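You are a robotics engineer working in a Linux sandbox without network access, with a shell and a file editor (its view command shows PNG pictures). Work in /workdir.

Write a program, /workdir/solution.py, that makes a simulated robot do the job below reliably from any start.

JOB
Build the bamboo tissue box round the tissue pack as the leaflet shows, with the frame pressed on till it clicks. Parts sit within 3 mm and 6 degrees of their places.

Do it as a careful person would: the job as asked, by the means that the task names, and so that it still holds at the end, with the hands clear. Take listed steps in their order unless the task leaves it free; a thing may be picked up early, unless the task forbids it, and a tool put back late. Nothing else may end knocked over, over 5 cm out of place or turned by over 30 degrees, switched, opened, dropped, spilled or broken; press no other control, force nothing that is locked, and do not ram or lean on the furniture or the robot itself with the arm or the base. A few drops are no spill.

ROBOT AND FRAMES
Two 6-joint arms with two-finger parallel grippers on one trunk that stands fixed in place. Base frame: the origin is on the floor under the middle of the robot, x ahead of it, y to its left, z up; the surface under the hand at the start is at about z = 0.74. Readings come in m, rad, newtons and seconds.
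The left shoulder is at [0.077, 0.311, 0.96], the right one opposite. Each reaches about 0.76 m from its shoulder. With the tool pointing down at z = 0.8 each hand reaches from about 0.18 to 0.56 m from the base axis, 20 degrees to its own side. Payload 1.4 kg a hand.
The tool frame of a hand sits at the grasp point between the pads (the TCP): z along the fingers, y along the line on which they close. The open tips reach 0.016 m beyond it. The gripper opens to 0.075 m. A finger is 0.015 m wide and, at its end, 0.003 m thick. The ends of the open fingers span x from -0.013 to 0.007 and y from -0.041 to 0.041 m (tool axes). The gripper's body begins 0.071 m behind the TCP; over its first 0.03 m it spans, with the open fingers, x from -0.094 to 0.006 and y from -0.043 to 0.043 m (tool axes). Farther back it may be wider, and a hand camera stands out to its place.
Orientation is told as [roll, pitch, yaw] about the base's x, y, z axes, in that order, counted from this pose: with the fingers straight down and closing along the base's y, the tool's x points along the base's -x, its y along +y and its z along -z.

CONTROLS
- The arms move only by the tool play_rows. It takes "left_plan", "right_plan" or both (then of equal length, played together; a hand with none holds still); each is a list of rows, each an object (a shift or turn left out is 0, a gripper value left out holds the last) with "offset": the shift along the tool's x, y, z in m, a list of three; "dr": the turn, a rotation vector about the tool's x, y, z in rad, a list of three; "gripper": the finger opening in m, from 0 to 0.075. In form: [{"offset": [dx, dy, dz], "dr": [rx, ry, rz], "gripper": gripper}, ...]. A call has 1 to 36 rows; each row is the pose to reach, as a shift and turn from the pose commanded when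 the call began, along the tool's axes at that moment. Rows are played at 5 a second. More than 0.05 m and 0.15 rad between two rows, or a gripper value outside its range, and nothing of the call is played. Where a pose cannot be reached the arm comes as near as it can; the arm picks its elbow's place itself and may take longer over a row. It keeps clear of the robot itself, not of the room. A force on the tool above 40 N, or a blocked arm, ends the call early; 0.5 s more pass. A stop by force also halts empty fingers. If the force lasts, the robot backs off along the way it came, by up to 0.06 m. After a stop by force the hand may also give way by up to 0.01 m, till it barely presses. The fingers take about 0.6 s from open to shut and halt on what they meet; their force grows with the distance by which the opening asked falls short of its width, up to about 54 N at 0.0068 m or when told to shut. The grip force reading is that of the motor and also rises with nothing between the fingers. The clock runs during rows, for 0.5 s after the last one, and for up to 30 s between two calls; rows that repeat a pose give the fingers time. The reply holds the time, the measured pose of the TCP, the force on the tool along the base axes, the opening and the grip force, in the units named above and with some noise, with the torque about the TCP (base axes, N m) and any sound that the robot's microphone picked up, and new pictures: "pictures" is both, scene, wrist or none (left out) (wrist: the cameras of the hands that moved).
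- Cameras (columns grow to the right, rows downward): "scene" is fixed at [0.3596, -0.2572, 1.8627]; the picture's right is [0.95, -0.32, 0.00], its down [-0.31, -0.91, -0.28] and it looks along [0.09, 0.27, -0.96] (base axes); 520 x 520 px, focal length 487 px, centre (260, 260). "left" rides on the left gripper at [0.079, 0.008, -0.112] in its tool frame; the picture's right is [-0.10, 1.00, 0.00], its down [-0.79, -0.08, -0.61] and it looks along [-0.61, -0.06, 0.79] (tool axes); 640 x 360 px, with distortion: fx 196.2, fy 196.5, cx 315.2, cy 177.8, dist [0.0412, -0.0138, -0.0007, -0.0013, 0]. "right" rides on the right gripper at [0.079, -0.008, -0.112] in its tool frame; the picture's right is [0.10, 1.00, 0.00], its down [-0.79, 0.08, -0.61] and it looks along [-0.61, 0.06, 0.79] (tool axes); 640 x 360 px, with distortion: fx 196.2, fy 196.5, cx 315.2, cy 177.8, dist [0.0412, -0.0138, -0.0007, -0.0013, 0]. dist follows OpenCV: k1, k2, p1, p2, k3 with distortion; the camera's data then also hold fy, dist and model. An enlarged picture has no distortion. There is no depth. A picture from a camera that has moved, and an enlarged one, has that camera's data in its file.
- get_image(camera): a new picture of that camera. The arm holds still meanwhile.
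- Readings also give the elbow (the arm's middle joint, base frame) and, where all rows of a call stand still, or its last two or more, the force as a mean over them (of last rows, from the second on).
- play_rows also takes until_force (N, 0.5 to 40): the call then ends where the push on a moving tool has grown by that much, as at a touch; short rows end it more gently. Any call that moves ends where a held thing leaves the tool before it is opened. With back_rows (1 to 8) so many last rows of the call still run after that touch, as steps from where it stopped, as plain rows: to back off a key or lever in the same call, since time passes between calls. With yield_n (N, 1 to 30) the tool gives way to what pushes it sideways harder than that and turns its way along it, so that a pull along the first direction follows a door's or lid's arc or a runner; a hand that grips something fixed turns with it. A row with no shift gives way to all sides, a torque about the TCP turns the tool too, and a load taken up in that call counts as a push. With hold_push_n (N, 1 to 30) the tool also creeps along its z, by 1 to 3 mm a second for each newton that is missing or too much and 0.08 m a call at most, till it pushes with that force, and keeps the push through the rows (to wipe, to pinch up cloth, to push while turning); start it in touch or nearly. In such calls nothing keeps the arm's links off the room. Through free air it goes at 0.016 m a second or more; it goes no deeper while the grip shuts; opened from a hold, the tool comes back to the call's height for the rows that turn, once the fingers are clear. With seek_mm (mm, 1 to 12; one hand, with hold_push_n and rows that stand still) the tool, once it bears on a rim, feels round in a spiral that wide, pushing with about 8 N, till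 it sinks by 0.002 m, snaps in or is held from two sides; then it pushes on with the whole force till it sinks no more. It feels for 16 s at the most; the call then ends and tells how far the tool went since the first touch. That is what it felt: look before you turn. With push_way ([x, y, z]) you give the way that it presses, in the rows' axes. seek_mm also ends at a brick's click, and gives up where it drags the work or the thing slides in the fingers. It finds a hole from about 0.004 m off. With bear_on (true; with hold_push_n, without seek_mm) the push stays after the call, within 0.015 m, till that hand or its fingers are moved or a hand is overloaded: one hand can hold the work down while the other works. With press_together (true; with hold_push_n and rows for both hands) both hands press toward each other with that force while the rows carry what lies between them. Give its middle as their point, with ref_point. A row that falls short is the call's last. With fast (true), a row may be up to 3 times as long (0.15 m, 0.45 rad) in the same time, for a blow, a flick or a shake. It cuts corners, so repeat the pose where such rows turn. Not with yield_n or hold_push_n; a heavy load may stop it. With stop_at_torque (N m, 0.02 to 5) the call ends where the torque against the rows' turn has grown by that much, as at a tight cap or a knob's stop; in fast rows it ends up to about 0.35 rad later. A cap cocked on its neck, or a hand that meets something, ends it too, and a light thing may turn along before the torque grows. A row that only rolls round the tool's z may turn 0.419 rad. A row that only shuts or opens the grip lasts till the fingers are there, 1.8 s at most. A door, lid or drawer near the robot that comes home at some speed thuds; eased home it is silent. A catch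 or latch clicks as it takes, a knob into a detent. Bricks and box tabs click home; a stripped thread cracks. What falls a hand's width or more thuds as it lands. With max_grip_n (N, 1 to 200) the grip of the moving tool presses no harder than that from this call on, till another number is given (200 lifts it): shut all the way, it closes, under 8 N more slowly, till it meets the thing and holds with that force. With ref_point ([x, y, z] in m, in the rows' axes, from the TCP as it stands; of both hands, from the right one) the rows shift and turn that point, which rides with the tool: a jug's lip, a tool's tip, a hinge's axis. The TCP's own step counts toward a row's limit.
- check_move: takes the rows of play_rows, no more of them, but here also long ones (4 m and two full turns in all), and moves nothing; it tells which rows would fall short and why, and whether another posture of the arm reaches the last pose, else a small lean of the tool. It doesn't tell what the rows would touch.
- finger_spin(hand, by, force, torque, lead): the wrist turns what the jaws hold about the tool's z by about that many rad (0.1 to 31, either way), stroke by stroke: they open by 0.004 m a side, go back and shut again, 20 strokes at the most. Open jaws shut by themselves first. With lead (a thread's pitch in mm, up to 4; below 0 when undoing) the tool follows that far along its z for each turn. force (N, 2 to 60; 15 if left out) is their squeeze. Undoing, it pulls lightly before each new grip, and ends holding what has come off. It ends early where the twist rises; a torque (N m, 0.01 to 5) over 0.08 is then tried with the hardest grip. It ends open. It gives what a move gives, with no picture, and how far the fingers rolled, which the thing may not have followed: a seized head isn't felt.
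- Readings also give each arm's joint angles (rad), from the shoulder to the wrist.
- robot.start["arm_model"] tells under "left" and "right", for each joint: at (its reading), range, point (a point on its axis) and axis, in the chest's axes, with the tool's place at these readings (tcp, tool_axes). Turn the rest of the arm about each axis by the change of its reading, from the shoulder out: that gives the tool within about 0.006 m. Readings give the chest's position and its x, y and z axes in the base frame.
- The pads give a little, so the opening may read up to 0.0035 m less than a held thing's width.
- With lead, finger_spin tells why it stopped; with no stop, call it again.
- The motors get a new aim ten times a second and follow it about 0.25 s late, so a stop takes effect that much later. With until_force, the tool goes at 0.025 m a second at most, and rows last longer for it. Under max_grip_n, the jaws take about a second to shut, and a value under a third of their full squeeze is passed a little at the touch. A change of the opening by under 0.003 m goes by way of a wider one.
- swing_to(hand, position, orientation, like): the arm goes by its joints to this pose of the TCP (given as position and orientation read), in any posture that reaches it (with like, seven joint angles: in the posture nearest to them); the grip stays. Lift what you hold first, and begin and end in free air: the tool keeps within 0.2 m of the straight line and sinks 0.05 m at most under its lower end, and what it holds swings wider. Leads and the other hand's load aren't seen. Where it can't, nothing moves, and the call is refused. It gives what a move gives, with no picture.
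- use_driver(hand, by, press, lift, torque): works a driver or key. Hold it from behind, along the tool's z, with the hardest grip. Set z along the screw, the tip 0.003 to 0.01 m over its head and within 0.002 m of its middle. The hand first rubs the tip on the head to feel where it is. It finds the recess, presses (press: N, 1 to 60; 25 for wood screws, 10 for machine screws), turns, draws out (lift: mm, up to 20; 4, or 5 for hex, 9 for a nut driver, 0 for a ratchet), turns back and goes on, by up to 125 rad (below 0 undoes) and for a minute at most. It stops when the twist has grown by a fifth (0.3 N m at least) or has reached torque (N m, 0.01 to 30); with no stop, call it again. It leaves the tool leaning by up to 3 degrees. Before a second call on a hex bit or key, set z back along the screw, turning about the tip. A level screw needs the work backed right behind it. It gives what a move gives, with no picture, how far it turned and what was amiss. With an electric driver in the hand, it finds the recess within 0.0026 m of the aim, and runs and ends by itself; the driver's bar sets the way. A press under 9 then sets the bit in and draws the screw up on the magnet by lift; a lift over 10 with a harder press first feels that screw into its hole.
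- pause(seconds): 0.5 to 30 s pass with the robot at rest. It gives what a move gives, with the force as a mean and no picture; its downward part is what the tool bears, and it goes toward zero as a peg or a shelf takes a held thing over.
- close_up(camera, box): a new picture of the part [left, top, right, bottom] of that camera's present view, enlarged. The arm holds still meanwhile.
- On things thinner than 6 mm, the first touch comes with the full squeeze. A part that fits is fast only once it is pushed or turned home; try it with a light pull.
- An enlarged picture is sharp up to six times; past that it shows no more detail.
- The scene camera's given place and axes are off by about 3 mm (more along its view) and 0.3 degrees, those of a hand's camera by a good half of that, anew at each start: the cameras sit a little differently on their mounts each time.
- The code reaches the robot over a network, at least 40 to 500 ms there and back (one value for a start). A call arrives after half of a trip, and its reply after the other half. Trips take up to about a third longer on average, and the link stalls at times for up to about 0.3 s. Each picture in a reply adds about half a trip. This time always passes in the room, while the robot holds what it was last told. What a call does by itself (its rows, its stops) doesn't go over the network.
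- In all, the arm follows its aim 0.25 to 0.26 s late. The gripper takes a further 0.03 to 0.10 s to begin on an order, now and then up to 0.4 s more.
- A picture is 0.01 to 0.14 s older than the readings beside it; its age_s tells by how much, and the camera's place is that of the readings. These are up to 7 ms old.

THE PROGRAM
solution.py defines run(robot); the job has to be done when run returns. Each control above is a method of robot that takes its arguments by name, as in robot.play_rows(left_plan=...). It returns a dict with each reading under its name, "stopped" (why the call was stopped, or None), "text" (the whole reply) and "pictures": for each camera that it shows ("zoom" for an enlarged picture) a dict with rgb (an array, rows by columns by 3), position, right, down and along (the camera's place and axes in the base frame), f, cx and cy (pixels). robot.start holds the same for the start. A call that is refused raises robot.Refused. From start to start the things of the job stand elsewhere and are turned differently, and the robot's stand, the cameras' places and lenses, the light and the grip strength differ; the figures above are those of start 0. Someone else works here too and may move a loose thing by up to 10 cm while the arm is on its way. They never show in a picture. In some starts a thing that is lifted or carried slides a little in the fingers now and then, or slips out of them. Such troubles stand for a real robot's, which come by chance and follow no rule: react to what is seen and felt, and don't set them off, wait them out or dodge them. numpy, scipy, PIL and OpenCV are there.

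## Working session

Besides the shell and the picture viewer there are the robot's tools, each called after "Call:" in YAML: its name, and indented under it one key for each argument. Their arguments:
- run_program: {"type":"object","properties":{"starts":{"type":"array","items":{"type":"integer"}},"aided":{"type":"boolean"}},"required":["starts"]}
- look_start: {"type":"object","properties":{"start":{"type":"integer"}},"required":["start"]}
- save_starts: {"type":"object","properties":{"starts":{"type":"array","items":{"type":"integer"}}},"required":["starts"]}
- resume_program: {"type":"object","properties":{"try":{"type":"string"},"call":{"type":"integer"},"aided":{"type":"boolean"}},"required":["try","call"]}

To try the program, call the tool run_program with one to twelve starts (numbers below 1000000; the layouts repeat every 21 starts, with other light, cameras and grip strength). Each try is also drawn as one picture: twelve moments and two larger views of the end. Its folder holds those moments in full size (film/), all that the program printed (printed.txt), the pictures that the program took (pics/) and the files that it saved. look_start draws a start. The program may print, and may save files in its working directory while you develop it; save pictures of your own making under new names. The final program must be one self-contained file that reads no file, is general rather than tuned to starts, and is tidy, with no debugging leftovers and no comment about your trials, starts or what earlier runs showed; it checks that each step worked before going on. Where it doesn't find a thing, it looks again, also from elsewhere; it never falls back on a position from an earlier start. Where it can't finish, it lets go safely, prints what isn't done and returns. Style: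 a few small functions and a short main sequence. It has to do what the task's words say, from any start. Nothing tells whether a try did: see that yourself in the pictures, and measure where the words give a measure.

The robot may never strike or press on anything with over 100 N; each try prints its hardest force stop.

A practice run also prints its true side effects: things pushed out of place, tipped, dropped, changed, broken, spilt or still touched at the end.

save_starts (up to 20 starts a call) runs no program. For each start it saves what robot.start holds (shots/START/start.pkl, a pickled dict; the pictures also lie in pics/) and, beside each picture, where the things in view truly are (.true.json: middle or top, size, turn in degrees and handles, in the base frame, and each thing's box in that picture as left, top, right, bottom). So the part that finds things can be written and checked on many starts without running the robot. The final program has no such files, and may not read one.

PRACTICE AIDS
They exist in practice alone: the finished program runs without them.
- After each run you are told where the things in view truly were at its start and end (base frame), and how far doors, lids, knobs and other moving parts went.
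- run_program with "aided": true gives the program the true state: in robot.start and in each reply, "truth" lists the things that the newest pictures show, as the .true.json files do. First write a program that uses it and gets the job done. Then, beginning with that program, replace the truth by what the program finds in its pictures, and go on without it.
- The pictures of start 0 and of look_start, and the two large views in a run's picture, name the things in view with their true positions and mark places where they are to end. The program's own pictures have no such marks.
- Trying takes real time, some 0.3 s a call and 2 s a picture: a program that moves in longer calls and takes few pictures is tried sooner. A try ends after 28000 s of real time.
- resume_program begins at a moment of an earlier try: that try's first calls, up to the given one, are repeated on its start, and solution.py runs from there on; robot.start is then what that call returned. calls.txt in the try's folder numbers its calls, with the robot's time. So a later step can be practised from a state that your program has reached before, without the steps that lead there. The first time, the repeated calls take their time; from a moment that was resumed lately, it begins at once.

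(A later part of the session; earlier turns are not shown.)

```bash
cd /workdir; cat src/a_kin.py src/b_shapes.py
```

```text
import functools
import itertools
import math
from collections import namedtuple

import cv2
import numpy as np
from numpy.linalg import inv, norm
from scipy.spatial import ConvexHull
from scipy.spatial.transform import Rotation

# ---------------------------------------------------------------- poses

X, Y, Z = np.eye(3)
DOWN = np.diag([-1.0, 1.0, -1.0])


def rot(vector):
    return cv2.Rodrigues(np.asarray(vector, float))[0]


def rotvec(matrix):
    return Rotation.from_matrix(matrix[:3, :3]).as_rotvec()


def pose(position=(0, 0, 0), matrix=np.eye(3)):
    out = np.eye(4)
    out[:3, :3], out[:3, 3] = matrix, position
    return out


def flat(x, y, z, yaw=0.0):
    return pose((x, y, z), rot(Z * yaw))


def turned(t, quarters):
    return t @ flat(0, 0, 0, quarters * math.pi / 2)


def apply(t, points):
    return np.asarray(points, float) @ t[:3, :3].T + t[:3, 3]


def shifted(t, vector):
    return pose(t[:3, 3] + vector, t[:3, :3])


def gap_between(t, other):
    """The shift and the turn, along the base's axes, that take the other pose to this one."""
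    return np.r_[t[:3, 3] - other[:3, 3], rotvec(t[:3, :3] @ other[:3, :3].T)]


def nudged(t, twist):
    return pose(t[:3, 3] + twist[:3], rot(twist[3:]) @ t[:3, :3])


def between(start, end, pace, turn=0.12):
    """Evenly spaced poses after the start, up to the end."""
    twist = gap_between(end, start)
    count = max(1, math.ceil(norm(twist[:3]) / pace), math.ceil(norm(twist[3:]) / turn))
    return [nudged(start, twist * (k + 1) / count) for k in range(count)]


def yaw_of(t):
    return math.atan2(t[1, 0], t[0, 0])


def upright(t):
    return t[2, 2] > 0.7


def wrap(angle, period=2 * math.pi):
    return (angle + period / 2) % period - period / 2


# ---------------------------------------------------------------- arm kinematics

SIDE = {"left": 1.0, "right": -1.0}
SHOULDER = {hand: np.array([0.06, 0.3 * side, 0.96]) for hand, side in SIDE.items()}
UPPER, FORE, FORE_BEND = 0.264, math.hypot(0.245, 0.06), math.atan2(0.06, 0.245)
WRIST, HAND, HAND_OFFSET = 0.074, 0.1663, 0.044
Q_LOW = np.array([-2.583, -1.536, 0.035, -1.536, 0.035, -2.059])
Q_HIGH = np.array([3.019, 2.059, 3.054, 1.536, 3.107, 2.059])


def chain(hand, q):
    """Tool pose, and a point and the axis of each of the six joints."""
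    s = SIDE[hand]
    point, frame, points, axes = SHOULDER[hand], np.eye(3), [], []
    steps = ((-s * Z, 0, (0.02, 0, 0)), (Y, 0, (0, 0, UPPER)), (Y, 1, (0.245, 0, 0.06)),
             (Y, 1, (0, 0, -WRIST)), (s * X, 1, (0, 0, 0)), (s * Z, 0, (-HAND_OFFSET, 0, -HAND)))
    for angle, (axis, square, link) in zip(q, steps):
        points.append(point)
        axes.append(frame @ axis)
        frame = frame @ rot(axis * (angle - square * math.pi / 2))
        point = point + frame @ link
    return pose(point, frame @ DOWN), np.array(points), np.array(axes)


def forward(hand, q):
    return chain(hand, q)[0]


def inverse(hand, tool, short=0.0):
    """Joint angles for a tool pose, stretching the arm to no less than so short of full; and how much it has to spare."""
    s = SIDE[hand]
    wrist = tool[:3, 3] - HAND_OFFSET * tool[:3, 0] - HAND * tool[:3, 2] - SHOULDER[hand]
    heading = math.atan2(wrist[1], wrist[0])
    c, n = math.cos(heading), math.sin(heading)
    local = np.array([[c, n, 0], [-n, c, 0], [0, 0, 1]]) @ tool[:3, :3]
    pitch = math.atan2(-local[0, 2], -local[2, 2])
    lean = math.asin(min(1.0, max(-1.0, local[1, 2])))
    roll = yaw_of(rot(-X * lean) @ rot(-Y * pitch) @ local @ DOWN)
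    out = math.hypot(wrist[0], wrist[1]) - 0.02 + WRIST * math.sin(pitch)
    up = wrist[2] + WRIST * math.cos(pitch)
    span = math.hypot(out, up)
    cosine = (min(span, UPPER + FORE - short) ** 2 - UPPER ** 2 - FORE ** 2) / (2 * UPPER * FORE)
    bend = math.acos(min(1.0, max(-1.0, cosine)))
    q2 = math.atan2(out, up) - math.atan2(FORE * math.sin(bend), UPPER + FORE * math.cos(bend))
    q3 = bend + FORE_BEND
    q = np.array([-s * heading, q2, q3, wrap(pitch - q2 - q3 + math.pi), s * lean + math.pi / 2, s * roll])
    return q, UPPER + FORE - short - span


def twists(tool, points, axes):
    """How the tool shifts and turns for a turn about each of these axes."""
    return np.c_[np.cross(axes, tool[:3, 3] - points), axes]


def joint_shares(hand, q):
    """How the joints turn, damped near full stretch, to shift the tool along each axis."""
    rates = twists(*chain(hand, q))
    return np.linalg.solve(rates @ rates.T + 1e-4 * np.eye(6), rates[:, :3])


# ---------------------------------------------------------------- shapes of the kit (drawn in mm)

TABLE = 0.74
GREEN, WOOD, WHITE, GREY, BEYOND = range(5)


def rectangle(length, width, x=0.0, y=0.0):
    return np.array([(1, -1), (1, 1), (-1, 1), (-1, -1)]) * (length / 2, width / 2) + (x, y)


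def oval(length, width, x=0.0, y=0.0, sides=24):
    angles = np.arange(sides) * 2 * math.pi / sides
    return np.c_[np.cos(angles) * length / 2 + x, np.sin(angles) * width / 2 + y]


class Shape:
    """Points along the edges of a part, for finding it, and convex solids, for what it hides or hits."""

    def __init__(self, colour=WOOD):
        self.colour, self.solids, self.corners = colour, [], []
        self.edges = np.zeros((0, 14))

    def edge(self, start, end, face, other, smooth=False):
        start, end = np.array(start) / 1000, np.array(end) / 1000
        length = norm(end - start)
        count = max(1, round(length / (0.002 if length < 0.03 else 0.004)))
        points = start + np.outer((np.arange(count) + 0.5) / count, end - start)
        rest = np.r_[(end - start) / length, face, other, length / count, smooth]
        self.edges = np.vstack([self.edges, np.c_[points, np.tile(rest, (count, 1))]])
        return self

    def prism(self, outline, low, high, hole=False, top=True, foot=True, upright=True):
        after = np.roll(outline, -1, axis=0)
        along = after - outline
        normals = np.c_[along[:, 1], -along[:, 0], np.zeros(len(along))] / norm(along, axis=1)[:, None]
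        normals = -normals if hole else normals
        for a, b, normal, before in zip(outline, after, normals, np.roll(normals, 1, axis=0)):
            if top:
                self.edge((*a, high), (*b, high), normal, Z)
            if foot:
                self.edge((*a, low), (*b, low), normal, normal if hole else -Z)
            if upright and not hole:
                self.edge((*a, low), (*a, high), normal, before, smooth=normal @ before > 0.8)
        return self

    def hull(self, points):
        points = np.array(points) / 1000
        self.solids.append(np.unique(ConvexHull(points).equations.round(6), axis=0))
        self.corners.append(points)
        return self

    def solid(self, outline, low, high):
        return self.hull([(*p, z) for p in outline for z in (low, high)])

    def block(self, outline, low, high, **edges):
        return self.prism(outline, low, high, **edges).solid(outline, low, high)

    def ring(self, outer, inner, low, high):
        """Solids round an opening, both outlines having the same number of corners."""
        for k in range(len(outer)):
            self.solid([outer[k - 1], outer[k], inner[k], inner[k - 1]], low, high)
        return self


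CORNERS = np.array([(-64, -49), (64, -49), (64, 49), (-64, 49)])
STAND_PLACES, RACK_PLACES = (-82.5, -27.5, 27.5, 82.5), (-63, -21, 21, 63)


def make_board():
    shape = Shape().block(rectangle(150, 120), 0, 16)
    for x, y in CORNERS:
        shape.prism(rectangle(10.7, 10.7, x, y), 6, 16, hole=True, foot=False)
    for y in (-33, 33):
        shape.block(rectangle(70, 6, 0, y), 16, 22, foot=False)
    return shape


def make_post():
    """Origin under the shoulder; the grooves face +x and +y."""
    outline = np.array([(-10, -10), (10, -10), (10, -2.7), (5, -2.7), (5, 2.7), (10, 2.7), (10, 10), (2.7, 10),
                        (2.7, 5), (-2.7, 5), (-2.7, 10), (-10, 10)])
    shape = Shape().prism(outline, 0, 75, foot=False, upright=False).block(rectangle(20, 20), 0, 75, top=False)
    for side in (-2.7, 2.7):
        shape.edge((10, side, 0), (10, side, 75), X, X).edge((side, 10, 0), (side, 10, 75), Y, Y)
    shape.block(rectangle(10, 10), -10, 0, top=False)
    return shape.prism(oval(8, 8, sides=12), 75, 81, foot=False, top=False).solid(oval(8, 8, sides=6), 75, 83)


def make_stand():
    shape = Shape().block(rectangle(220, 50), 0, 18)
    for x in STAND_PLACES:
        shape.prism(rectangle(10.6, 10.6, x), 8, 18, hole=True, foot=False)
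    return shape


def make_rack():
    shape = Shape().block(rectangle(132, 160), 0, 20)
    for y in RACK_PLACES:
        shape.prism(rectangle(122, 5.6, 0, y), 6, 20, hole=True, foot=False)
    return shape


def make_slotted(length, width, low, high, slot):
    shape = Shape().prism(rectangle(length, width), low, high).prism(oval(*slot), 0, high, hole=True)
    outer = np.array([(1, 0), (1, 1), (0, 1), (-1, 1), (-1, 0), (-1, -1), (0, -1), (1, -1)]) * (length / 2, width / 2)
    return shape.ring(outer, oval(*slot, sides=8) * 1.05, low, high)


def make_pack():
    """It is rounded and green along its foot, so only its white silhouette and the oval on top are looked for."""
    def rounded(length, width):
        return np.array([corner - np.sign(corner) * cut for k, corner in enumerate(rectangle(length, width))
                         for cut in ((2, 0), (0, 2))[::(-1) ** k]])
    shape, waist, top = Shape(WHITE), rounded(104, 58), rounded(100, 54)
    along = np.roll(waist, -1, axis=0) - waist
    normals = np.c_[along[:, 1], -along[:, 0], np.zeros(8)] / norm(along, axis=1)[:, None]
    for k in range(8):
        (a, b), (c, d), normal = waist[[k - 1, k]], top[[k - 1, k]], normals[k - 1]
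        shape.edge((*c, 50), (*d, 50), Z, normal + Z, True).edge((*a, 48), (*b, 48), normal, normal + Z, True)
        shape.edge((*b, 2), (*b, 48), normal, normals[k], True)
        if abs(normal[0]) > 0.9:
            shape.edge((*a, 2), (*b, 2), normal, -Z, True)
    shape.prism(oval(62.4, 20.9), 50, 50, hole=True, foot=False)
    return shape.hull([(*p, z) for outline, z in ((top, 0), (waist, 2), (waist, 48), (top, 50)) for p in outline])


def make_frame():
    outer, inner = rectangle(150, 120), rectangle(108, 78)
    shape = Shape().prism(outer, 0, 12).prism(inner, 0, 12, hole=True).ring(outer, inner, 0, 12)
    for x, y in CORNERS:
        shape.prism(oval(9.7, 9.7, x, y, 12), 0, 12, hole=True, foot=False)
    return shape


SHAPES = {
    "board": make_board(), "post": make_post(), "stand": make_stand(), "rack": make_rack(), "frame": make_frame(),
    "short": Shape().block(rectangle(87, 4), 0, 74), "long": Shape().block(rectangle(117, 4), 0, 74),
    "pack": make_pack(),
    "plate": make_slotted(100, 56, 0, 10, (64, 28)), "lid": make_slotted(122, 92, 6, 14, (64, 28)),
}


TIP = 0.0156
FINGER = ((14.2, -5, 2.8), (-4, -20.6, 6), (-12, -31, 9), (-36, -62, 21), (-47, -96, 25), (-75, -96, 25))


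def make_finger(side):
    """From the finger's sections: how far along the tool, where its back edge lies, and how thick it is."""
    shape = Shape(GREY)
    for pair in zip(FINGER, FINGER[1:]):
        shape.hull([(x, side * y, z) for z, back, thick in pair for x in (6.5, back) for y in (0, thick)])
    (tip, back, thick), (root, wide, thicker) = FINGER[:2]
    rim = np.array([(wide, 0, root), (back, 0, tip), (6.5, 0, tip), (6.5, thick, tip), (6.5, thicker, root)]) * (1, side, 1)
    for start, end in zip(rim, rim[1:]):
        shape.edge(start, end, X, -Z)
    return shape


FINGERS = {side: make_finger(side) for side in (-1, 1)}
PALM = Shape(GREY).solid(rectangle(104, 88, -44), -88, -56).solid(oval(60, 60, -44, sides=8), -200, -88)


class Body:
    """A part at a pose; its base is the part that it stands in or on. One that has fallen may lie askew."""

    def __init__(self, kind, at, base=None, shape=None, fallen=False):
        self.kind, self.pose, self.base, self.shape, self.fallen = kind, at, base, shape or SHAPES[kind], fallen

    def solids(self):
        return [apply(self.pose, corners) for corners in self.shape.corners]

    def points(self):
        return np.vstack(self.solids())


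def gripper(tool, gap):
    fingers = [Body("finger", tool @ pose(Y * side * gap / 2), shape=FINGERS[side]) for side in (-1, 1)]
    return fingers + [Body("palm", tool, shape=PALM)]


def lattice(low, high, spacing):
    """Points on the faces of a box."""
    axes = [np.linspace(a, b, math.ceil((b - a) / spacing) + 1) for a, b in zip(low, high)]
    points = np.array(list(itertools.product(*axes)))
    return points[((points == low) | (points == high)).any(axis=1)] / 1000


@functools.cache
def hull_points(kind):
    """Points all over the box round a part."""
    corners = np.vstack(SHAPES[kind].corners) * 1000
    return lattice(np.minimum(corners.min(axis=0), 0), corners.max(axis=0), 9)


def make_blade():
    heights, backs, thicknesses = np.array(FINGER[::-1]).T
    levels = (TIP * 1000, 8, 2, -4, -10, -16, -23, -30, -36, -42, -47, -58)
    return np.vstack([lattice((np.interp(z, heights, backs), 0, z), (6.5, np.interp(z, heights, thicknesses), z), 8) for z in levels])


BLADE = make_blade()
HOUSING = np.vstack([lattice((-95, -43, -110), (7, 43, -68), 15), lattice((-74, -30, -190), (-14, 30, -125), 15),
                     lattice((-5, -10, -128), (74, 10, -116), 15), lattice((74, -20, -132), (98, 20, -108), 15)])
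LINK = 0.04 * np.array([(0, 0, -1)] + [(0.8 * math.cos(a), 0.8 * math.sin(a), -0.6) for a in np.arange(8) * math.pi / 4])


def blades(gap):
    """Points on the two fingers, in the tool's frame."""
    return np.vstack([(BLADE + Y * gap / 2) * (1, side, 1) for side in (-1, 1)])
```

```bash
cd /workdir; cat src/c_vision.py
```

```text
# ---------------------------------------------------------------- pictures


def ramp(value, low, high):
    return np.clip((value - low) / (high - low), 0, 1)


def sample(image, pixels):
    grid = np.ascontiguousarray(pixels.reshape(-1, pixels.shape[-2], 2), np.float32)
    out = cv2.remap(image, grid, None, cv2.INTER_LINEAR, borderMode=cv2.BORDER_REPLICATE)
    return out.reshape(pixels.shape[:-1] + image.shape[2:])


def shades(colours, pixels):
    """Samples of a picture's colours; white in the shade may look green or grey, and beyond the bare table anything may lie."""
    out = sample(colours, pixels)
    out[..., WHITE] += 0.35 * (out[..., GREEN] + out[..., GREY])
    return np.concatenate([out, np.maximum(out[..., GREEN, None], 0.6)], axis=-1)


def on_table(origin, rays, extent):
    """Whether each ray meets the table within this extent about the middle of the work."""
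    ground = origin + rays * (TABLE - origin[2]) / np.minimum(rays[:, 2:], -1e-6)
    return (np.abs(ground[:, :2] - (0.47, 0)) < extent).all(axis=1)


class View:
    """A picture with its camera, and how much each pixel looks like table, wood, white or gripper."""

    def __init__(self, picture, camera=None):
        self.rgb, self.f, self.centre = picture["rgb"], picture["f"], np.array([picture["cx"], picture["cy"]]) - 0.5
        self.camera = camera_pose(picture) if camera is None else camera
        self.size = np.array(self.rgb.shape[1::-1])
        self.smooth = cv2.GaussianBlur(self.rgb.astype(np.float32), (0, 0), 0.7)
        self.tint = np.log((self.smooth + 3) / (self.table_colour() + 3)).astype(np.float32)
        red, green, blue = self.tint.transpose(2, 0, 1)
        wood = ramp(red - blue, 0.14, 0.3) * ramp(self.smooth[..., 2], 250, 220)
        table = ramp(green - (red + blue) / 2, -0.13, -0.07) * (1 - wood)
        white = (1 - wood) * ramp(blue, 0.1, 0.35) * (1 - table * ramp(blue, 0.6, 0.4))
        self.colours = np.dstack([table * (1 - white), wood, white, (1 - wood) * (1 - table) * (1 - white)]).astype(np.float32)

    def table_colour(self):
        """The middle colour of what is green on the table, however warm or cold the camera's cast."""
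        pixels = 4 * np.indices(self.size // 4).reshape(2, -1).T
        colours = self.smooth[pixels[:, 1], pixels[:, 0]]
        red, green, blue = np.log(colours + 1).T
        bare = (2 * green - red - blue > 0.22) & (np.abs(red - blue) < 0.45) & (colours[:, 1] > 30)
        bare &= on_table(self.camera[:3, 3], self.rays(pixels), (0.5, 0.7))
        return np.median(colours[bare], axis=0) if bare.mean() > 0.02 else np.array([95.0, 116.0, 96.0])

    def project(self, points):
        local = (points - self.camera[:3, 3]) @ self.camera[:3, :3]
        return self.centre + self.f * local[..., :2] / np.maximum(local[..., 2:], 1e-3)

    def rays(self, pixels):
        return np.c_[(pixels - self.centre) / self.f, np.ones(len(pixels))] @ self.camera[:3, :3].T

    def slopes(self, points):
        """Pixels moved per metre moved, for each point."""
        local = (points - self.camera[:3, 3]) @ self.camera[:3, :3]
        axes = self.camera[:3, :3].T
        return self.f * (axes[:2] - local[:, :2, None] / local[:, 2:, None] * axes[2]) / local[:, 2:, None]

    def inside(self, pixels, border=3):
        return ((pixels > border) & (pixels < self.size - 1 - border)).all(axis=-1)


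def camera_pose(picture):
    axes = np.c_[picture["right"], picture["down"], picture["along"]]
    return pose(picture["position"], Rotation.from_matrix(axes).as_matrix())


def cast(origin, rays, bodies):
    """How far along each ray the first body lies, and that body's colour."""
    nearest, colour = np.full(len(rays), np.inf), np.where(on_table(origin, rays, (0.28, 0.55)), GREEN, BEYOND)
    for body in bodies:
        start, ways = apply(inv(body.pose), origin), rays @ body.pose[:3, :3]
        for planes in body.shape.solids:
            speed = ways @ planes[:, :3].T + 1e-12
            reach = -(planes[:, :3] @ start + planes[:, 3] + 0.0001) / speed
            enter = np.where(speed < 0, reach, -np.inf).max(axis=1)
            hit = (enter < np.where(speed > 0, reach, np.inf).min(axis=1)) & (enter > 0) & (enter < nearest)
            nearest[hit], colour[hit] = enter[hit], body.shape.colour
    return nearest, colour


class Outline:
    """The points on the bodies' edges that a camera should see, with the colour due on either side."""

    def __init__(self, view, bodies):
        eye = view.camera[:3, 3]
        rows = []
        for index, body in enumerate(bodies):
            edges = body.shape.edges
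            towards = apply(inv(body.pose), eye) - edges[:, :3]
            towards /= norm(towards, axis=1)[:, None]
            one, other = (towards * edges[:, 6:9]).sum(axis=1), (towards * edges[:, 9:12]).sum(axis=1)
            edges = edges[np.where(edges[:, 13] > 0, one * other < 0, np.maximum(one, other) > 0.02)]
            rows.append(np.c_[apply(body.pose, edges[:, :3]), edges[:, 3:6] @ body.pose[:3, :3].T, edges[:, 12],
                              np.full(len(edges), index)])
        rows = np.vstack(rows)
        rows = rows[((rows[:, :3] - eye) @ view.camera[:3, 2] > 0.03) & view.inside(view.project(rows[:, :3]))]
        sight = rows[:, :3] - eye
        rows = rows[cast(eye, sight, bodies)[0] > 1 - 0.002 / norm(sight, axis=1)]
        pixels = view.project(rows[:, :3])
        along = np.einsum("nij,nj->ni", view.slopes(rows[:, :3]), rows[:, 3:6]) * rows[:, 6:7]
        spacing = norm(along, axis=1) + 1e-9
        along /= spacing[:, None]
        normals = along[:, ::-1] * (-1, 1)
        sides = np.stack([cast(eye, view.rays(pixels + s * normals), bodies)[1] for s in (-2.5, 2.5)], axis=1)
        own = np.array([body.shape.colour for body in bodies])[rows[:, 7].astype(int)]
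        bare = np.isin(sides, (GREEN, BEYOND)).sum(axis=1)
        keep = np.where(own == GREY, bare == 1, (sides != GREY).all(axis=1) & (bare < 2))
        self.points, self.owner, self.sides = rows[keep, :3], rows[keep, 7].astype(int), sides[keep]
        self.along, self.normals = along[keep], normals[keep]
        faint = (self.sides[:, 0] == self.sides[:, 1]) | (self.sides == BEYOND).any(axis=1)
        self.weights = np.minimum(spacing[keep] / 6, 1) * np.where(faint, 0.6, 1)


def edge_candidates(view, outline, pixels, reach):
    """Offsets of the picture's edges across each outline point, and how well each of them fits it."""
    steps = np.arange(-reach - 3, reach + 4)
    lines = pixels[:, None] + steps[:, None] * outline.normals[:, None]
    profile = sum(sample(view.smooth, lines + shift * outline.along[:, None]) for shift in (-1.5, 0, 1.5)) / 3
    change = norm(profile[:, 2:] - profile[:, :-2], axis=2)
    before, peak, after = change[:, 1:-3], change[:, 2:-2], change[:, 3:-1]
    offsets = steps[3:-3] + np.clip((after - before) / (2 * (2 * peak - before - after) + 1e-6), -0.5, 0.5)
    strength = ramp(peak / (profile[:, 3:-3].sum(axis=2) / 3 + 20), 0.035, 0.14) * (peak >= before) * (peak > after)
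    colours, rows = shades(view.colours, lines), np.arange(len(pixels))
    low, high = colours[rows, :, outline.sides[:, 0]], colours[rows, :, outline.sides[:, 1]]
    match = np.maximum(low[:, :-6], low[:, 1:-5]) * np.maximum(high[:, 6:], high[:, 5:-1])
    return offsets, strength * (0.08 + 0.92 * match) * view.inside(pixels)[:, None]


class Freedom:
    """A way in which some bodies may lie off their assumed place: a spread of shifts and turns about a frame."""

    def __init__(self, bodies, frame, spread):
        spread = np.asarray(spread, float)
        self.bodies, self.frame = bodies, frame
        self.spread = spread if spread.ndim == 2 else np.diag(spread)[:, spread > 0]

    def motion(self, amount):
        twist = self.spread @ amount
        return self.frame @ pose(twist[:3], rot(twist[3:])) @ inv(self.frame)

    def rates(self, points):
        axes = self.frame[:3, :3]
        turns = np.cross((axes @ self.spread[3:]).T, (points - self.frame[:3, 3])[:, None])
        return axes @ self.spread[:3] + turns.transpose(0, 2, 1)


class Fit:
    """Moves bodies within their freedoms till their edges lie on those of the picture."""

    def __init__(self, view, bodies, freedoms):
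        self.view, self.bodies, self.freedoms = view, bodies, freedoms
        self.cuts = np.cumsum([0] + [f.spread.shape[1] for f in freedoms])
        self.amount, self.score = np.zeros(self.cuts[-1]), 0.0
        self.information = np.eye(len(self.amount))
        self.look_from(self.amount)
        if len(self.outline.points) > 8:
            trials = [self.refine(start, scales) for start, scales in self.starts()]
            best = max(trials, key=lambda trial: trial[1])[0]
            self.look_from(best)
            if len(self.outline.points) > 8:
                self.amount, self.score = self.refine(best, (1.5, 1, 0.8, 0.7, 0.7))

    def motions(self, amount=None):
        amount = self.amount if amount is None else amount
        return [f.motion(amount[a:b]) for f, a, b in zip(self.freedoms, self.cuts, self.cuts[1:])]

    def moved(self, amount):
        """The whole motion of each body; freedoms that are listed later act first."""
        out = [np.eye(4) for _ in self.bodies]
        for freedom, motion in zip(self.freedoms, self.motions(amount)):
            out = [t @ motion if body in freedom.bodies else t for t, body in zip(out, self.bodies)]
        return np.array(out)

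    def pose_of(self, body):
        return self.moved(self.amount)[self.bodies.index(body)] @ body.pose

    def look_from(self, amount):
        moved = self.moved(amount)
        line = self.outline = Outline(self.view, [Body(b.kind, t @ b.pose, shape=b.shape) for t, b in zip(moved, self.bodies)])
        back = inv(moved)[line.owner]
        self.rest = np.einsum("nij,nj->ni", back[:, :3, :3], line.points) + back[:, :3, 3]
        rates = [f.rates(self.rest) * np.array([b in f.bodies for b in self.bodies])[line.owner, None, None]
                 for f in self.freedoms]
        self.rates = self.view.slopes(line.points) @ np.concatenate(rates, axis=2)
        self.found = np.zeros(len(line.points))

    def pixels(self, amount):
        moved = self.moved(amount)[self.outline.owner]
        return self.view.project(np.einsum("nij,nj->ni", moved[:, :3, :3], self.rest) + moved[:, :3, 3])

    def starts(self):
        """Guesses to refine: the assumed place and, if that is vague, the places where the colours agree best."""
        line = self.outline
        vague = np.percentile(norm(np.einsum("ni,nik->nk", line.normals, self.rates), axis=1), 75)
        out = [(self.amount, (3, 2, 1.5, 1))]
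        border = np.flatnonzero(line.sides[:, 0] != line.sides[:, 1])
        if vague < 2 or len(border) < 10:
            return out
        border = border[::max(1, len(border) // 200)]
        random, pixels = np.random.default_rng(0), self.pixels(self.amount)[border]
        guesses, step = np.zeros((1, len(self.amount))), 1.3 * (np.abs(self.rates[border]).max(axis=(0, 1)) > vague / 4)
        for blur in (vague / 3, vague / 6, vague / 12):
            colours = cv2.GaussianBlur(self.view.colours, (0, 0), max(1.0, blur))
            guesses = guesses[random.integers(len(guesses), size=1500)] + step * random.normal(size=(1500, len(self.amount)))
            moved = pixels + np.einsum("nik,gk->gni", self.rates[border], guesses)
            apart = max(2.0, blur) * line.normals[border]
            change = shades(colours, moved + apart) - shades(colours, moved - apart)
            rows = np.arange(len(border))
            agree = (change[:, rows, line.sides[border, 1]] - change[:, rows, line.sides[border, 0]]) @ line.weights[border]
            order = np.argsort(0.3 * (guesses ** 2).sum(axis=1) - agree)
            guesses, step = guesses[order[:25]], step / 3.5
        return out + [(guess, (4, 3, 2, 1.5, 1)) for guess in guesses[[0, 4, 12]]]

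    def refine(self, amount, scales):
        line = self.outline
        rates = np.einsum("ni,nik->nk", line.normals, self.rates)
        for scale in scales:
            offsets, fits = edge_candidates(self.view, line, self.pixels(amount), int(2.5 * scale) + 1)
            start = amount
            for _ in range(4):
                near = fits * np.exp(-0.5 * ((offsets - (rates @ (amount - start))[:, None]) / scale) ** 2)
                total = near.sum(axis=1)
                weights = line.weights * total / (total + 0.15) / max(scale, 1) ** 2
                wanted = (near * offsets).sum(axis=1) / (total + 1e-9)
                self.information = (rates.T * weights) @ rates + np.eye(len(amount))
                amount = start + np.linalg.solve(self.information, rates.T @ (weights * wanted) - start)
        self.found = np.minimum(2 * (fits * np.exp(-0.5 * ((offsets - (rates @ (amount - start))[:, None]) / 1.2) ** 2)).max(axis=1), 1)
        return amount, line.weights @ self.found - 0.5 * amount @ amount

    def seen(self, *bodies):
        """How much of these bodies' edges is in view."""
        return self.outline.weights[np.isin(self.outline.owner, [self.bodies.index(b) for b in bodies])].sum()

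    def support(self, *bodies):
        """The share of these bodies' edges in view that was found."""
        mine = np.isin(self.outline.owner, [self.bodies.index(b) for b in bodies])
        return self.outline.weights[mine] @ self.found[mine] / (self.seen(*bodies) + 2)
```

```bash
cd /workdir; cat src/d_bench.py
```

```text
# ---------------------------------------------------------------- what lies where on the table

NEAR_CORNER, FAR_CORNER = np.array([0.1, -0.76]), np.array([0.96, 0.76])
CELL = 0.002
GRID = tuple(((FAR_CORNER - NEAR_CORNER) / CELL).round().astype(int))
SLACK = {"post": (0.3, 0.3, 0, 5, 5, 25), "short": (1.5, 0.5, 0, 20, 0, 5), "long": (1, 0.5, 0, 20, 0, 5)}
FALLEN = (7, 7, 7, 80, 80, 80)
LOOSE = ("frame", "lid", "stand", "rack", "board", "plate", "pack")


class Trouble(Exception):
    """A step did not go as planned."""


def cells(points):
    return np.clip(((points[..., :2] - NEAR_CORNER) / CELL).round().astype(int), 0, np.array(GRID) - 1)


def paint(image, indices, value):
    cv2.fillConvexPoly(image, cv2.convexHull(indices[:, ::-1].astype(np.int32)), value)


def grown(image, width):
    size = 2 * round(width / CELL) + 1
    return cv2.dilate(image, cv2.getStructuringElement(cv2.MORPH_ELLIPSE, (size, size)))


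def slack(body):
    """How far a body may lie from where it was last seen: shifts and turns along its own axes."""
    return np.array(FALLEN if body.fallen else SLACK.get(body.kind, (1.2, 1.2, 0, 0, 0, 12))) / 1000


def levelled(at, height=TABLE):
    return flat(*at[:2, 3], height, yaw_of(at))


def as_packed(kind, at):
    """A thing as it comes with the kit, with the parts that stand in it."""
    body = Body(kind, at)
    if kind == "stand":
        return [body] + [Body("post", at @ flat(x / 1000, 0, 0.018), body) for x in STAND_PLACES]
    if kind == "rack":
        kinds = ("short", "short", "long", "long")
        return [body] + [Body(k, at @ flat(0, y / 1000, 0.006), body) for k, y in zip(kinds, RACK_PLACES)]
    return [body]


def moved_to(group, at):
    motion = at @ inv(group[0].pose)
    return [Body(body.kind, motion @ body.pose) for body in group]


def shadow(view, points):
    """Where the camera sees these points against the table."""
    eye = view.camera[:3, 3]
    return eye + (points - eye) * (TABLE - eye[2]) / (points[:, 2:] - eye[2])


def plan_view(view):
    """The picture's colours, laid out on the table's grid."""
    spots = np.dstack([*(np.indices(GRID) * CELL + NEAR_CORNER[:, None, None]), np.full(GRID, TABLE)])
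    pixels = view.project(spots)
    return sample(view.colours, pixels) * view.inside(pixels, 0)[..., None].astype(np.float32)


def likely_poses(view, colours, group, count=3):
    """The poses at which the group's silhouette best matches the plan view."""
    start, half = group[0].pose, 80
    contrast = np.maximum(colours[..., WOOD], colours[..., WHITE] * (len(group) > 1)) - colours[..., GREEN]
    if group[0].shape.colour == WHITE:
        contrast = colours[..., WHITE] - colours[..., GREEN]
    found = []
    for yaw in np.arange(-12, 12) * math.pi / 24:
        at = pose(start[:3, 3], rot(Z * yaw) @ start[:3, :3])
        inner = np.zeros((2 * half + 1,) * 2, np.float32)
        for body in moved_to(group, at):
            for solid in body.solids():
                paint(inner, ((shadow(view, solid) - at[:3, 3])[:, :2] / CELL).round() + half, 1)
        rim = grown(inner, 0.008) - inner
        score = cv2.filter2D(contrast, -1, inner / inner.sum() - rim / rim.sum(), borderType=cv2.BORDER_CONSTANT)
        for _ in range(count):
            cell = np.array(np.unravel_index(score.argmax(), GRID))
            found.append((score.max(), pose((*(cell * CELL + NEAR_CORNER), at[2, 3]), at[:3, :3])))
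            cv2.circle(score, (int(cell[1]), int(cell[0])), 25, -9, -1)
    best = []
    for score, at in sorted(found, key=lambda pair: -pair[0]):
        if score > 0.6 and len(best) < count and all(norm(at[:3, 3] - other[:3, 3]) > 0.04 for other in best):
            best.append(at)
    return best


def box_round(pixels, size, least, aspect=1.0):
    """A part of a picture that holds these pixels, to be enlarged."""
    low, high = np.clip(pixels.min(axis=0), 0, size), np.clip(pixels.max(axis=0), 0, size)
    extent = np.minimum(max(least, *((high - low) * (1, aspect))) / np.array([1, aspect]), size)
    corner = np.clip((low + high - extent) / 2, 0, size - extent)
    return [int(v) for v in (*corner, *(corner + extent))]


def fit_group(view, group, others, shift, turn):
    """Fits a thing and what stands in it to a picture; gives the share of its edges found, and its parts' poses."""
    middle = pose(group[0].pose[:3, 3])
    scale = Freedom(group, middle, np.r_[0.006 * (middle - view.camera)[:3, 3], 0, 0, 0][:, None])
    whole = Freedom(group, middle, (shift, shift, 0, 0, 0, turn))
    fit = Fit(view, group + others, [scale, whole] + [Freedom([body], body.pose, slack(body)) for body in group[1:]])
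    return fit.support(*group), [inv(fit.motions()[0]) @ fit.pose_of(body) for body in group]


class Relief:
    """The heights of some bodies over the table's grid, with a narrow and with a wide margin round them."""

    def __init__(self, bodies):
        heights = np.full(GRID, TABLE, np.float32)
        for solid in sorted((solid for body in bodies for solid in body.solids()), key=lambda s: s[:, 2].max()):
            paint(heights, cells(solid), float(solid[:, 2].max()))
        self.narrow, self.wide = grown(heights, 0.002), grown(heights, 0.008) + 0.005

    def clears(self, points, wide=False):
        rows, columns = cells(points).T
        return bool((points[:, 2] > (self.wide if wide else self.narrow)[rows, columns]).all())


class Overhead:
    """The fixed camera."""

    def __init__(self, robot):
        self.robot, self.view, self.first = robot, None, None

    def overview(self):
        self.view = View(self.robot.get_image(camera="scene")["pictures"]["scene"])
        self.first = self.first or self.view
        return self.view

    def changes(self, view):
        """For each pixel of a close-up, whether anything has changed about there since the first picture."""
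        change = cv2.dilate(ramp(norm(self.view.tint - self.first.tint, axis=2), 0.12, 0.25), np.ones((5, 5)))
        pixels = np.indices(view.size[::-1])[::-1].reshape(2, -1).T
        return sample(change, self.view.project(view.camera[:3, 3] + view.rays(pixels)).reshape(*view.size[::-1], 2))

    def picture(self, points):
        pixels = self.view.project(points)
        box = box_round(np.vstack([pixels - 8, pixels + 8]), self.view.size, 88)
        return View(self.robot.close_up(camera="scene", box=box)["pictures"]["zoom"])


class Bench:
    """The things on the table, as last seen."""

    def __init__(self):
        self.bodies = []

    def all(self, *kinds):
        return [body for body in self.bodies if body.kind in kinds]

    def group(self, body):
        return [body] + [other for other in self.bodies if other.base is body]

    def without(self, *bodies):
        return [body for body in self.bodies if body not in bodies]

    def shift(self, body, at):
        motion = at @ inv(body.pose)
        for member in self.group(body):
            member.pose = motion @ member.pose

    def drop(self, body):
        """Takes a part to have fallen straight down on what lies under it."""
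        body.pose, body.base, body.fallen = landed(body.kind, body.pose, Z, self.without(body)), None, True

    def rest(self, body, sight):
        """Moves a fallen part along the line of sight to where it would rest, if it was seen about there."""
        at = landed(body.kind, body.pose, sight, self.without(body))
        if np.abs(Body(body.kind, at).points() - body.points()).max() < 0.0045:
            body.pose, body.fallen = at, at[2, 3] > TABLE + 0.001 or not upright(at)

    def search(self, camera, view, colours, group):
        """Looks for a group all over the table; gives the close-up in which it was found, or None."""
        others, known, kind, trials = self.without(*group), group[0] in self.bodies, group[0].kind, []
        quarters, halves = (0, 1) if kind in ("rack", "board") else (0,), (0, 2) if kind == "rack" and not known else (0,)
        for at in likely_poses(view, colours, moved_to(group, levelled(group[0].pose))):
            trials += [fit_group(view, moved_to(group, turned(at, k)), others, 0.006, 0.08) for k in quarters]
            if max(support for support, _ in trials) > 0.8:
                break
        for _, (at, *_) in sorted(trials, key=lambda trial: -trial[0])[:2]:
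            near = camera.picture(np.vstack([body.points() for body in moved_to(group, at)]))
            fits = [fit_group(near, moved_to(group, turned(at, k)), others, 0.003, 0.04) for k in halves]
            support, poses = max(fits, key=lambda trial: trial[0])
            print("search", kind, np.round([t[0] for t in trials], 2), np.round([t[0] for t in fits], 2))  # DEBUG
            if support > 0.68:
                for body, at in zip(group, [guessed.pose for guessed in moved_to(group, poses[0])] if known else poses):
                    body.pose = at
                return near
        return None

    def survey(self, camera, kinds):
        """Finds those of these things that are not yet known or have been moved; gives the kinds still missing."""
        view = camera.overview()
        colours, sought, missing = plan_view(view), [], []
        blank_out(view, colours, [body for body in self.bodies if (body.base or body).kind not in kinds and body.pose[2, 3] < TABLE + 0.02])
        for kind in kinds:
            known = self.all(kind)
            if not known:
                sought.append(as_packed(kind, flat(0.5, 0, TABLE)))
            else:
                group = self.group(known[0])
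                support, poses = fit_group(view, group, self.without(*group), 0.003, 0.03)
                print("still", kind, round(support, 2), mm(gap_between(poses[0], group[0].pose)))  # DEBUG
                if support > (0.75 if len(group) == 1 else 0.6) and norm(gap_between(poses[0], group[0].pose)[:3]) < 0.005:
                    blank_out(view, colours, group)
                else:
                    sought.append(group)
        for group in sought:
            near = self.search(camera, view, colours, group)
            if near is None:
                missing.append(group[0].kind)
                continue
            blank_out(view, colours, group)
            if group[0] not in self.bodies:
                self.bodies += group
                for post in [body for body in group if body.kind == "post"]:
                    post.pose = find_grooves(near, post, self.without(post))[1]
        return missing


def blank_out(view, colours, bodies):
    for body in bodies:
        for solid in body.solids():
            paint(colours, cells(shadow(view, solid)), (0, 0, 0, 1))


def fit_alone(view, body, at, others):
    """Fits a part to a picture from this pose; gives the share of its edges found, and its pose."""
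    guess = Body(body.kind, at)
    fit = Fit(view, [guess] + others, [Freedom([guess], at, slack(body))])
    return fit.support(guess), fit.pose_of(guess)


def find_grooves(view, post, others):
    """The best fit of all the ways in which a post can face."""
    ends = [post.pose] if upright(post.pose) else [post.pose, post.pose @ pose(Z * 0.075, rot(X * math.pi))]
    fits = [fit_alone(view, post, turned(at, quarter), others) for at in ends for quarter in range(4)]
    print("grooves", np.round([s[0] for s in fits], 2))  # DEBUG
    return max(fits, key=lambda fit: fit[0])


# ---------------------------------------------------------------- parts that have fallen


def landed(kind, at, way, others):
    """Where a part lies once it has come down along this line on its nearest face, far enough to be borne under its middle."""
    axes, box, heights = np.vstack([at[:3, :3].T, -at[:3, :3].T]), hull_points(kind), Relief(others).narrow
    lean = np.cross(axes[axes[:, 2].argmax()], Z)
    level = rot(lean * math.asin(norm(lean)) / (norm(lean) + 1e-9)) @ at[:3, :3]
    at = pose(apply(at, box.mean(axis=0)) - level @ box.mean(axis=0), level)
    levels = apply(at, box)[:, 2]
    underside = box[levels < levels.min() + 1e-4]
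    for height in np.linspace(TABLE + 0.12, TABLE, 121):
        trial = shifted(at, way / way[2] * (height - levels.min()))
        borne = underside[heights[tuple(cells(apply(trial, underside)).T)] > height - 0.0005]
        if len(borne) and (np.abs(borne.mean(axis=0) - underside.mean(axis=0)) < np.ptp(underside, axis=0) / 4 + 1e-6).all():
            break
    return trial


def aligned(view, bodies):
    """Corrects a picture's camera by the bodies in it; gives copies of them, moved to where it shows them."""
    groups = [[body] + [other for other in bodies if other.base is body] for body in bodies if not body.base]
    freedoms = [Freedom(group, group[0].pose, (0.0015, 0.0015, 0, 0, 0, 0.015)) for group in groups]
    fit = Fit(view, bodies, [Freedom(bodies, np.eye(4), (0.005, 0.005, 0.008, 0, 0, 0))] + freedoms)
    back = inv(fit.motions()[0])
    view.camera = back @ view.camera
    return [Body(body.kind, back @ fit.pose_of(body)) for body in bodies]


def clues(view, changes, bodies, colour):
    """What is new in a picture and not due to the bodies: edges, as cosine and sine of their doubled angle, and patches of a colour."""
    down, right = np.gradient(view.tint, axis=(0, 1))
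    edges = ((right + 1j * down) ** 2).sum(axis=2)
    edges *= changes * cv2.dilate(view.colours[..., colour], np.ones((3, 3))) / (np.abs(edges) + 0.002)
    edges = np.dstack([edges.real, edges.imag])
    for pixel in view.project(Outline(view, bodies).points):
        cv2.circle(edges, pixel.round().astype(int), 3, (0, 0), -1)
    edges, colours = cv2.pyrDown(edges), cv2.pyrDown(view.colours)
    pixels = 2 * np.indices(edges.shape[:2])[::-1].reshape(2, -1).T
    due = cast(view.camera[:3, 3], view.rays(pixels), bodies)[1].reshape(edges.shape[:2])
    return edges[..., 0], edges[..., 1], colours[..., colour] * np.where(due == colour, 1, 1.6).astype(np.float32) - 1


def templates(view, body):
    """What a body adds to each kind of clue, about the pixel of its middle."""
    outline, middle = Outline(view, [body]), view.project(body.points().mean(axis=0))
    half = int(np.abs(view.project(body.points()) - middle).max() / 2) + 2
    edges, patch = np.zeros((2 * half + 1,) * 2, np.complex64), np.zeros((2 * half + 1,) * 2, np.float32)
    offsets = ((view.project(outline.points) - middle) / 2).round().astype(int) + half
    np.add.at(edges, tuple(offsets.T[::-1]), (outline.normals @ (1, 1j)) ** 2 * outline.weights)
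    for solid in body.solids():
        paint(patch, ((view.project(solid) - middle) / 2).round()[:, ::-1] + half, 1)
    return edges.real, edges.imag, patch * float(outline.weights.sum() / patch.sum() / 2)


def likely_falls(camera, kind, centre, others):
    """For each way in which a part may be turned, how well it explains a picture of this place at best, and in which pose."""
    view = camera.picture(centre + 0.24 * np.array([X, -X, Y, -Y]))
    images = clues(view, camera.changes(view), aligned(view, others), SHAPES[kind].colour)
    eye, middle = view.camera[:3, 3], np.vstack(SHAPES[kind].corners).mean(axis=0)
    for lean, yaw in itertools.product((0, math.pi / 2) if kind == "post" else (0,), np.arange(48) * math.pi / 48):
        turn = rot(Z * yaw) @ rot(X * lean)
        kernels = templates(view, Body(kind, pose(centre - turn @ middle, turn)))
        score = sum(cv2.filter2D(image, -1, kernel, borderType=cv2.BORDER_CONSTANT) for image, kernel in zip(images, kernels))
        _, peak, _, pixel = cv2.minMaxLoc(score)
        ray = view.rays(2 * np.array([pixel]))[0]
        yield peak, pose(eye + ray * (centre[2] - eye[2]) / ray[2] - turn @ middle, turn)


def find_at(camera, body, poses, others):
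    """Tells whether a fallen part lies at one of these poses, and if so puts it there."""
    view = camera.picture(np.vstack([Body(body.kind, at).points() for at in poses]))
    others = aligned(view, others)
    fits = [(*fit_alone(view, body, at, others), at) for at in poses]
    print("   find_at", body.kind, [(round(float(s), 2), round(float(norm((found - at)[:3, 3]) * 1000))) for s, found, at in fits])  # DEBUG
    fits = [(support, at) for support, found, at in fits if support > 0.75 and norm((found - at)[:2, 3]) < 0.01]
    if fits:
        body.pose = max(fits, key=lambda fit: fit[0])[1]
    return bool(fits)


def find_anywhere(camera, body, others):
    """Looks all over the table for a fallen part, and closely at the likeliest places; tells whether it was found."""
    matches, tried, guess, best = [], [], Body(body.kind, body.pose, fallen=True), 0.64
    for centre in np.array(list(itertools.product((0.36, 0.66), (-0.36, 0, 0.36), (TABLE + 0.03,)))):
        matches += likely_falls(camera, body.kind, centre, others)
    for _, at in sorted(matches, key=lambda match: -match[0]):
        if len(tried) < 5 and best < 0.85 and all(norm(gap_between(at, other) / (0.02, 0.02, 1, 1, 1, 1.6)) > 1 for other in tried):
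            tried.append(at)
            view = camera.picture(Body(body.kind, at).points())
            around = aligned(view, others)
            sight = apply(at, hull_points(body.kind)).mean(axis=0) - view.camera[:3, 3]
            support, guess.pose = fit_alone(view, guess, landed(body.kind, at, sight, around), around)
            if body.kind == "post":
                support, guess.pose = find_grooves(view, guess, around)
            print("   anywhere", body.kind, round(_, 1), round(support, 2), guess.pose[:3, 3] * 1000, upright(guess.pose))  # DEBUG
            if support > best:
                best, body.pose = support, landed(body.kind, guess.pose, sight, around)
    return best > 0.64
```

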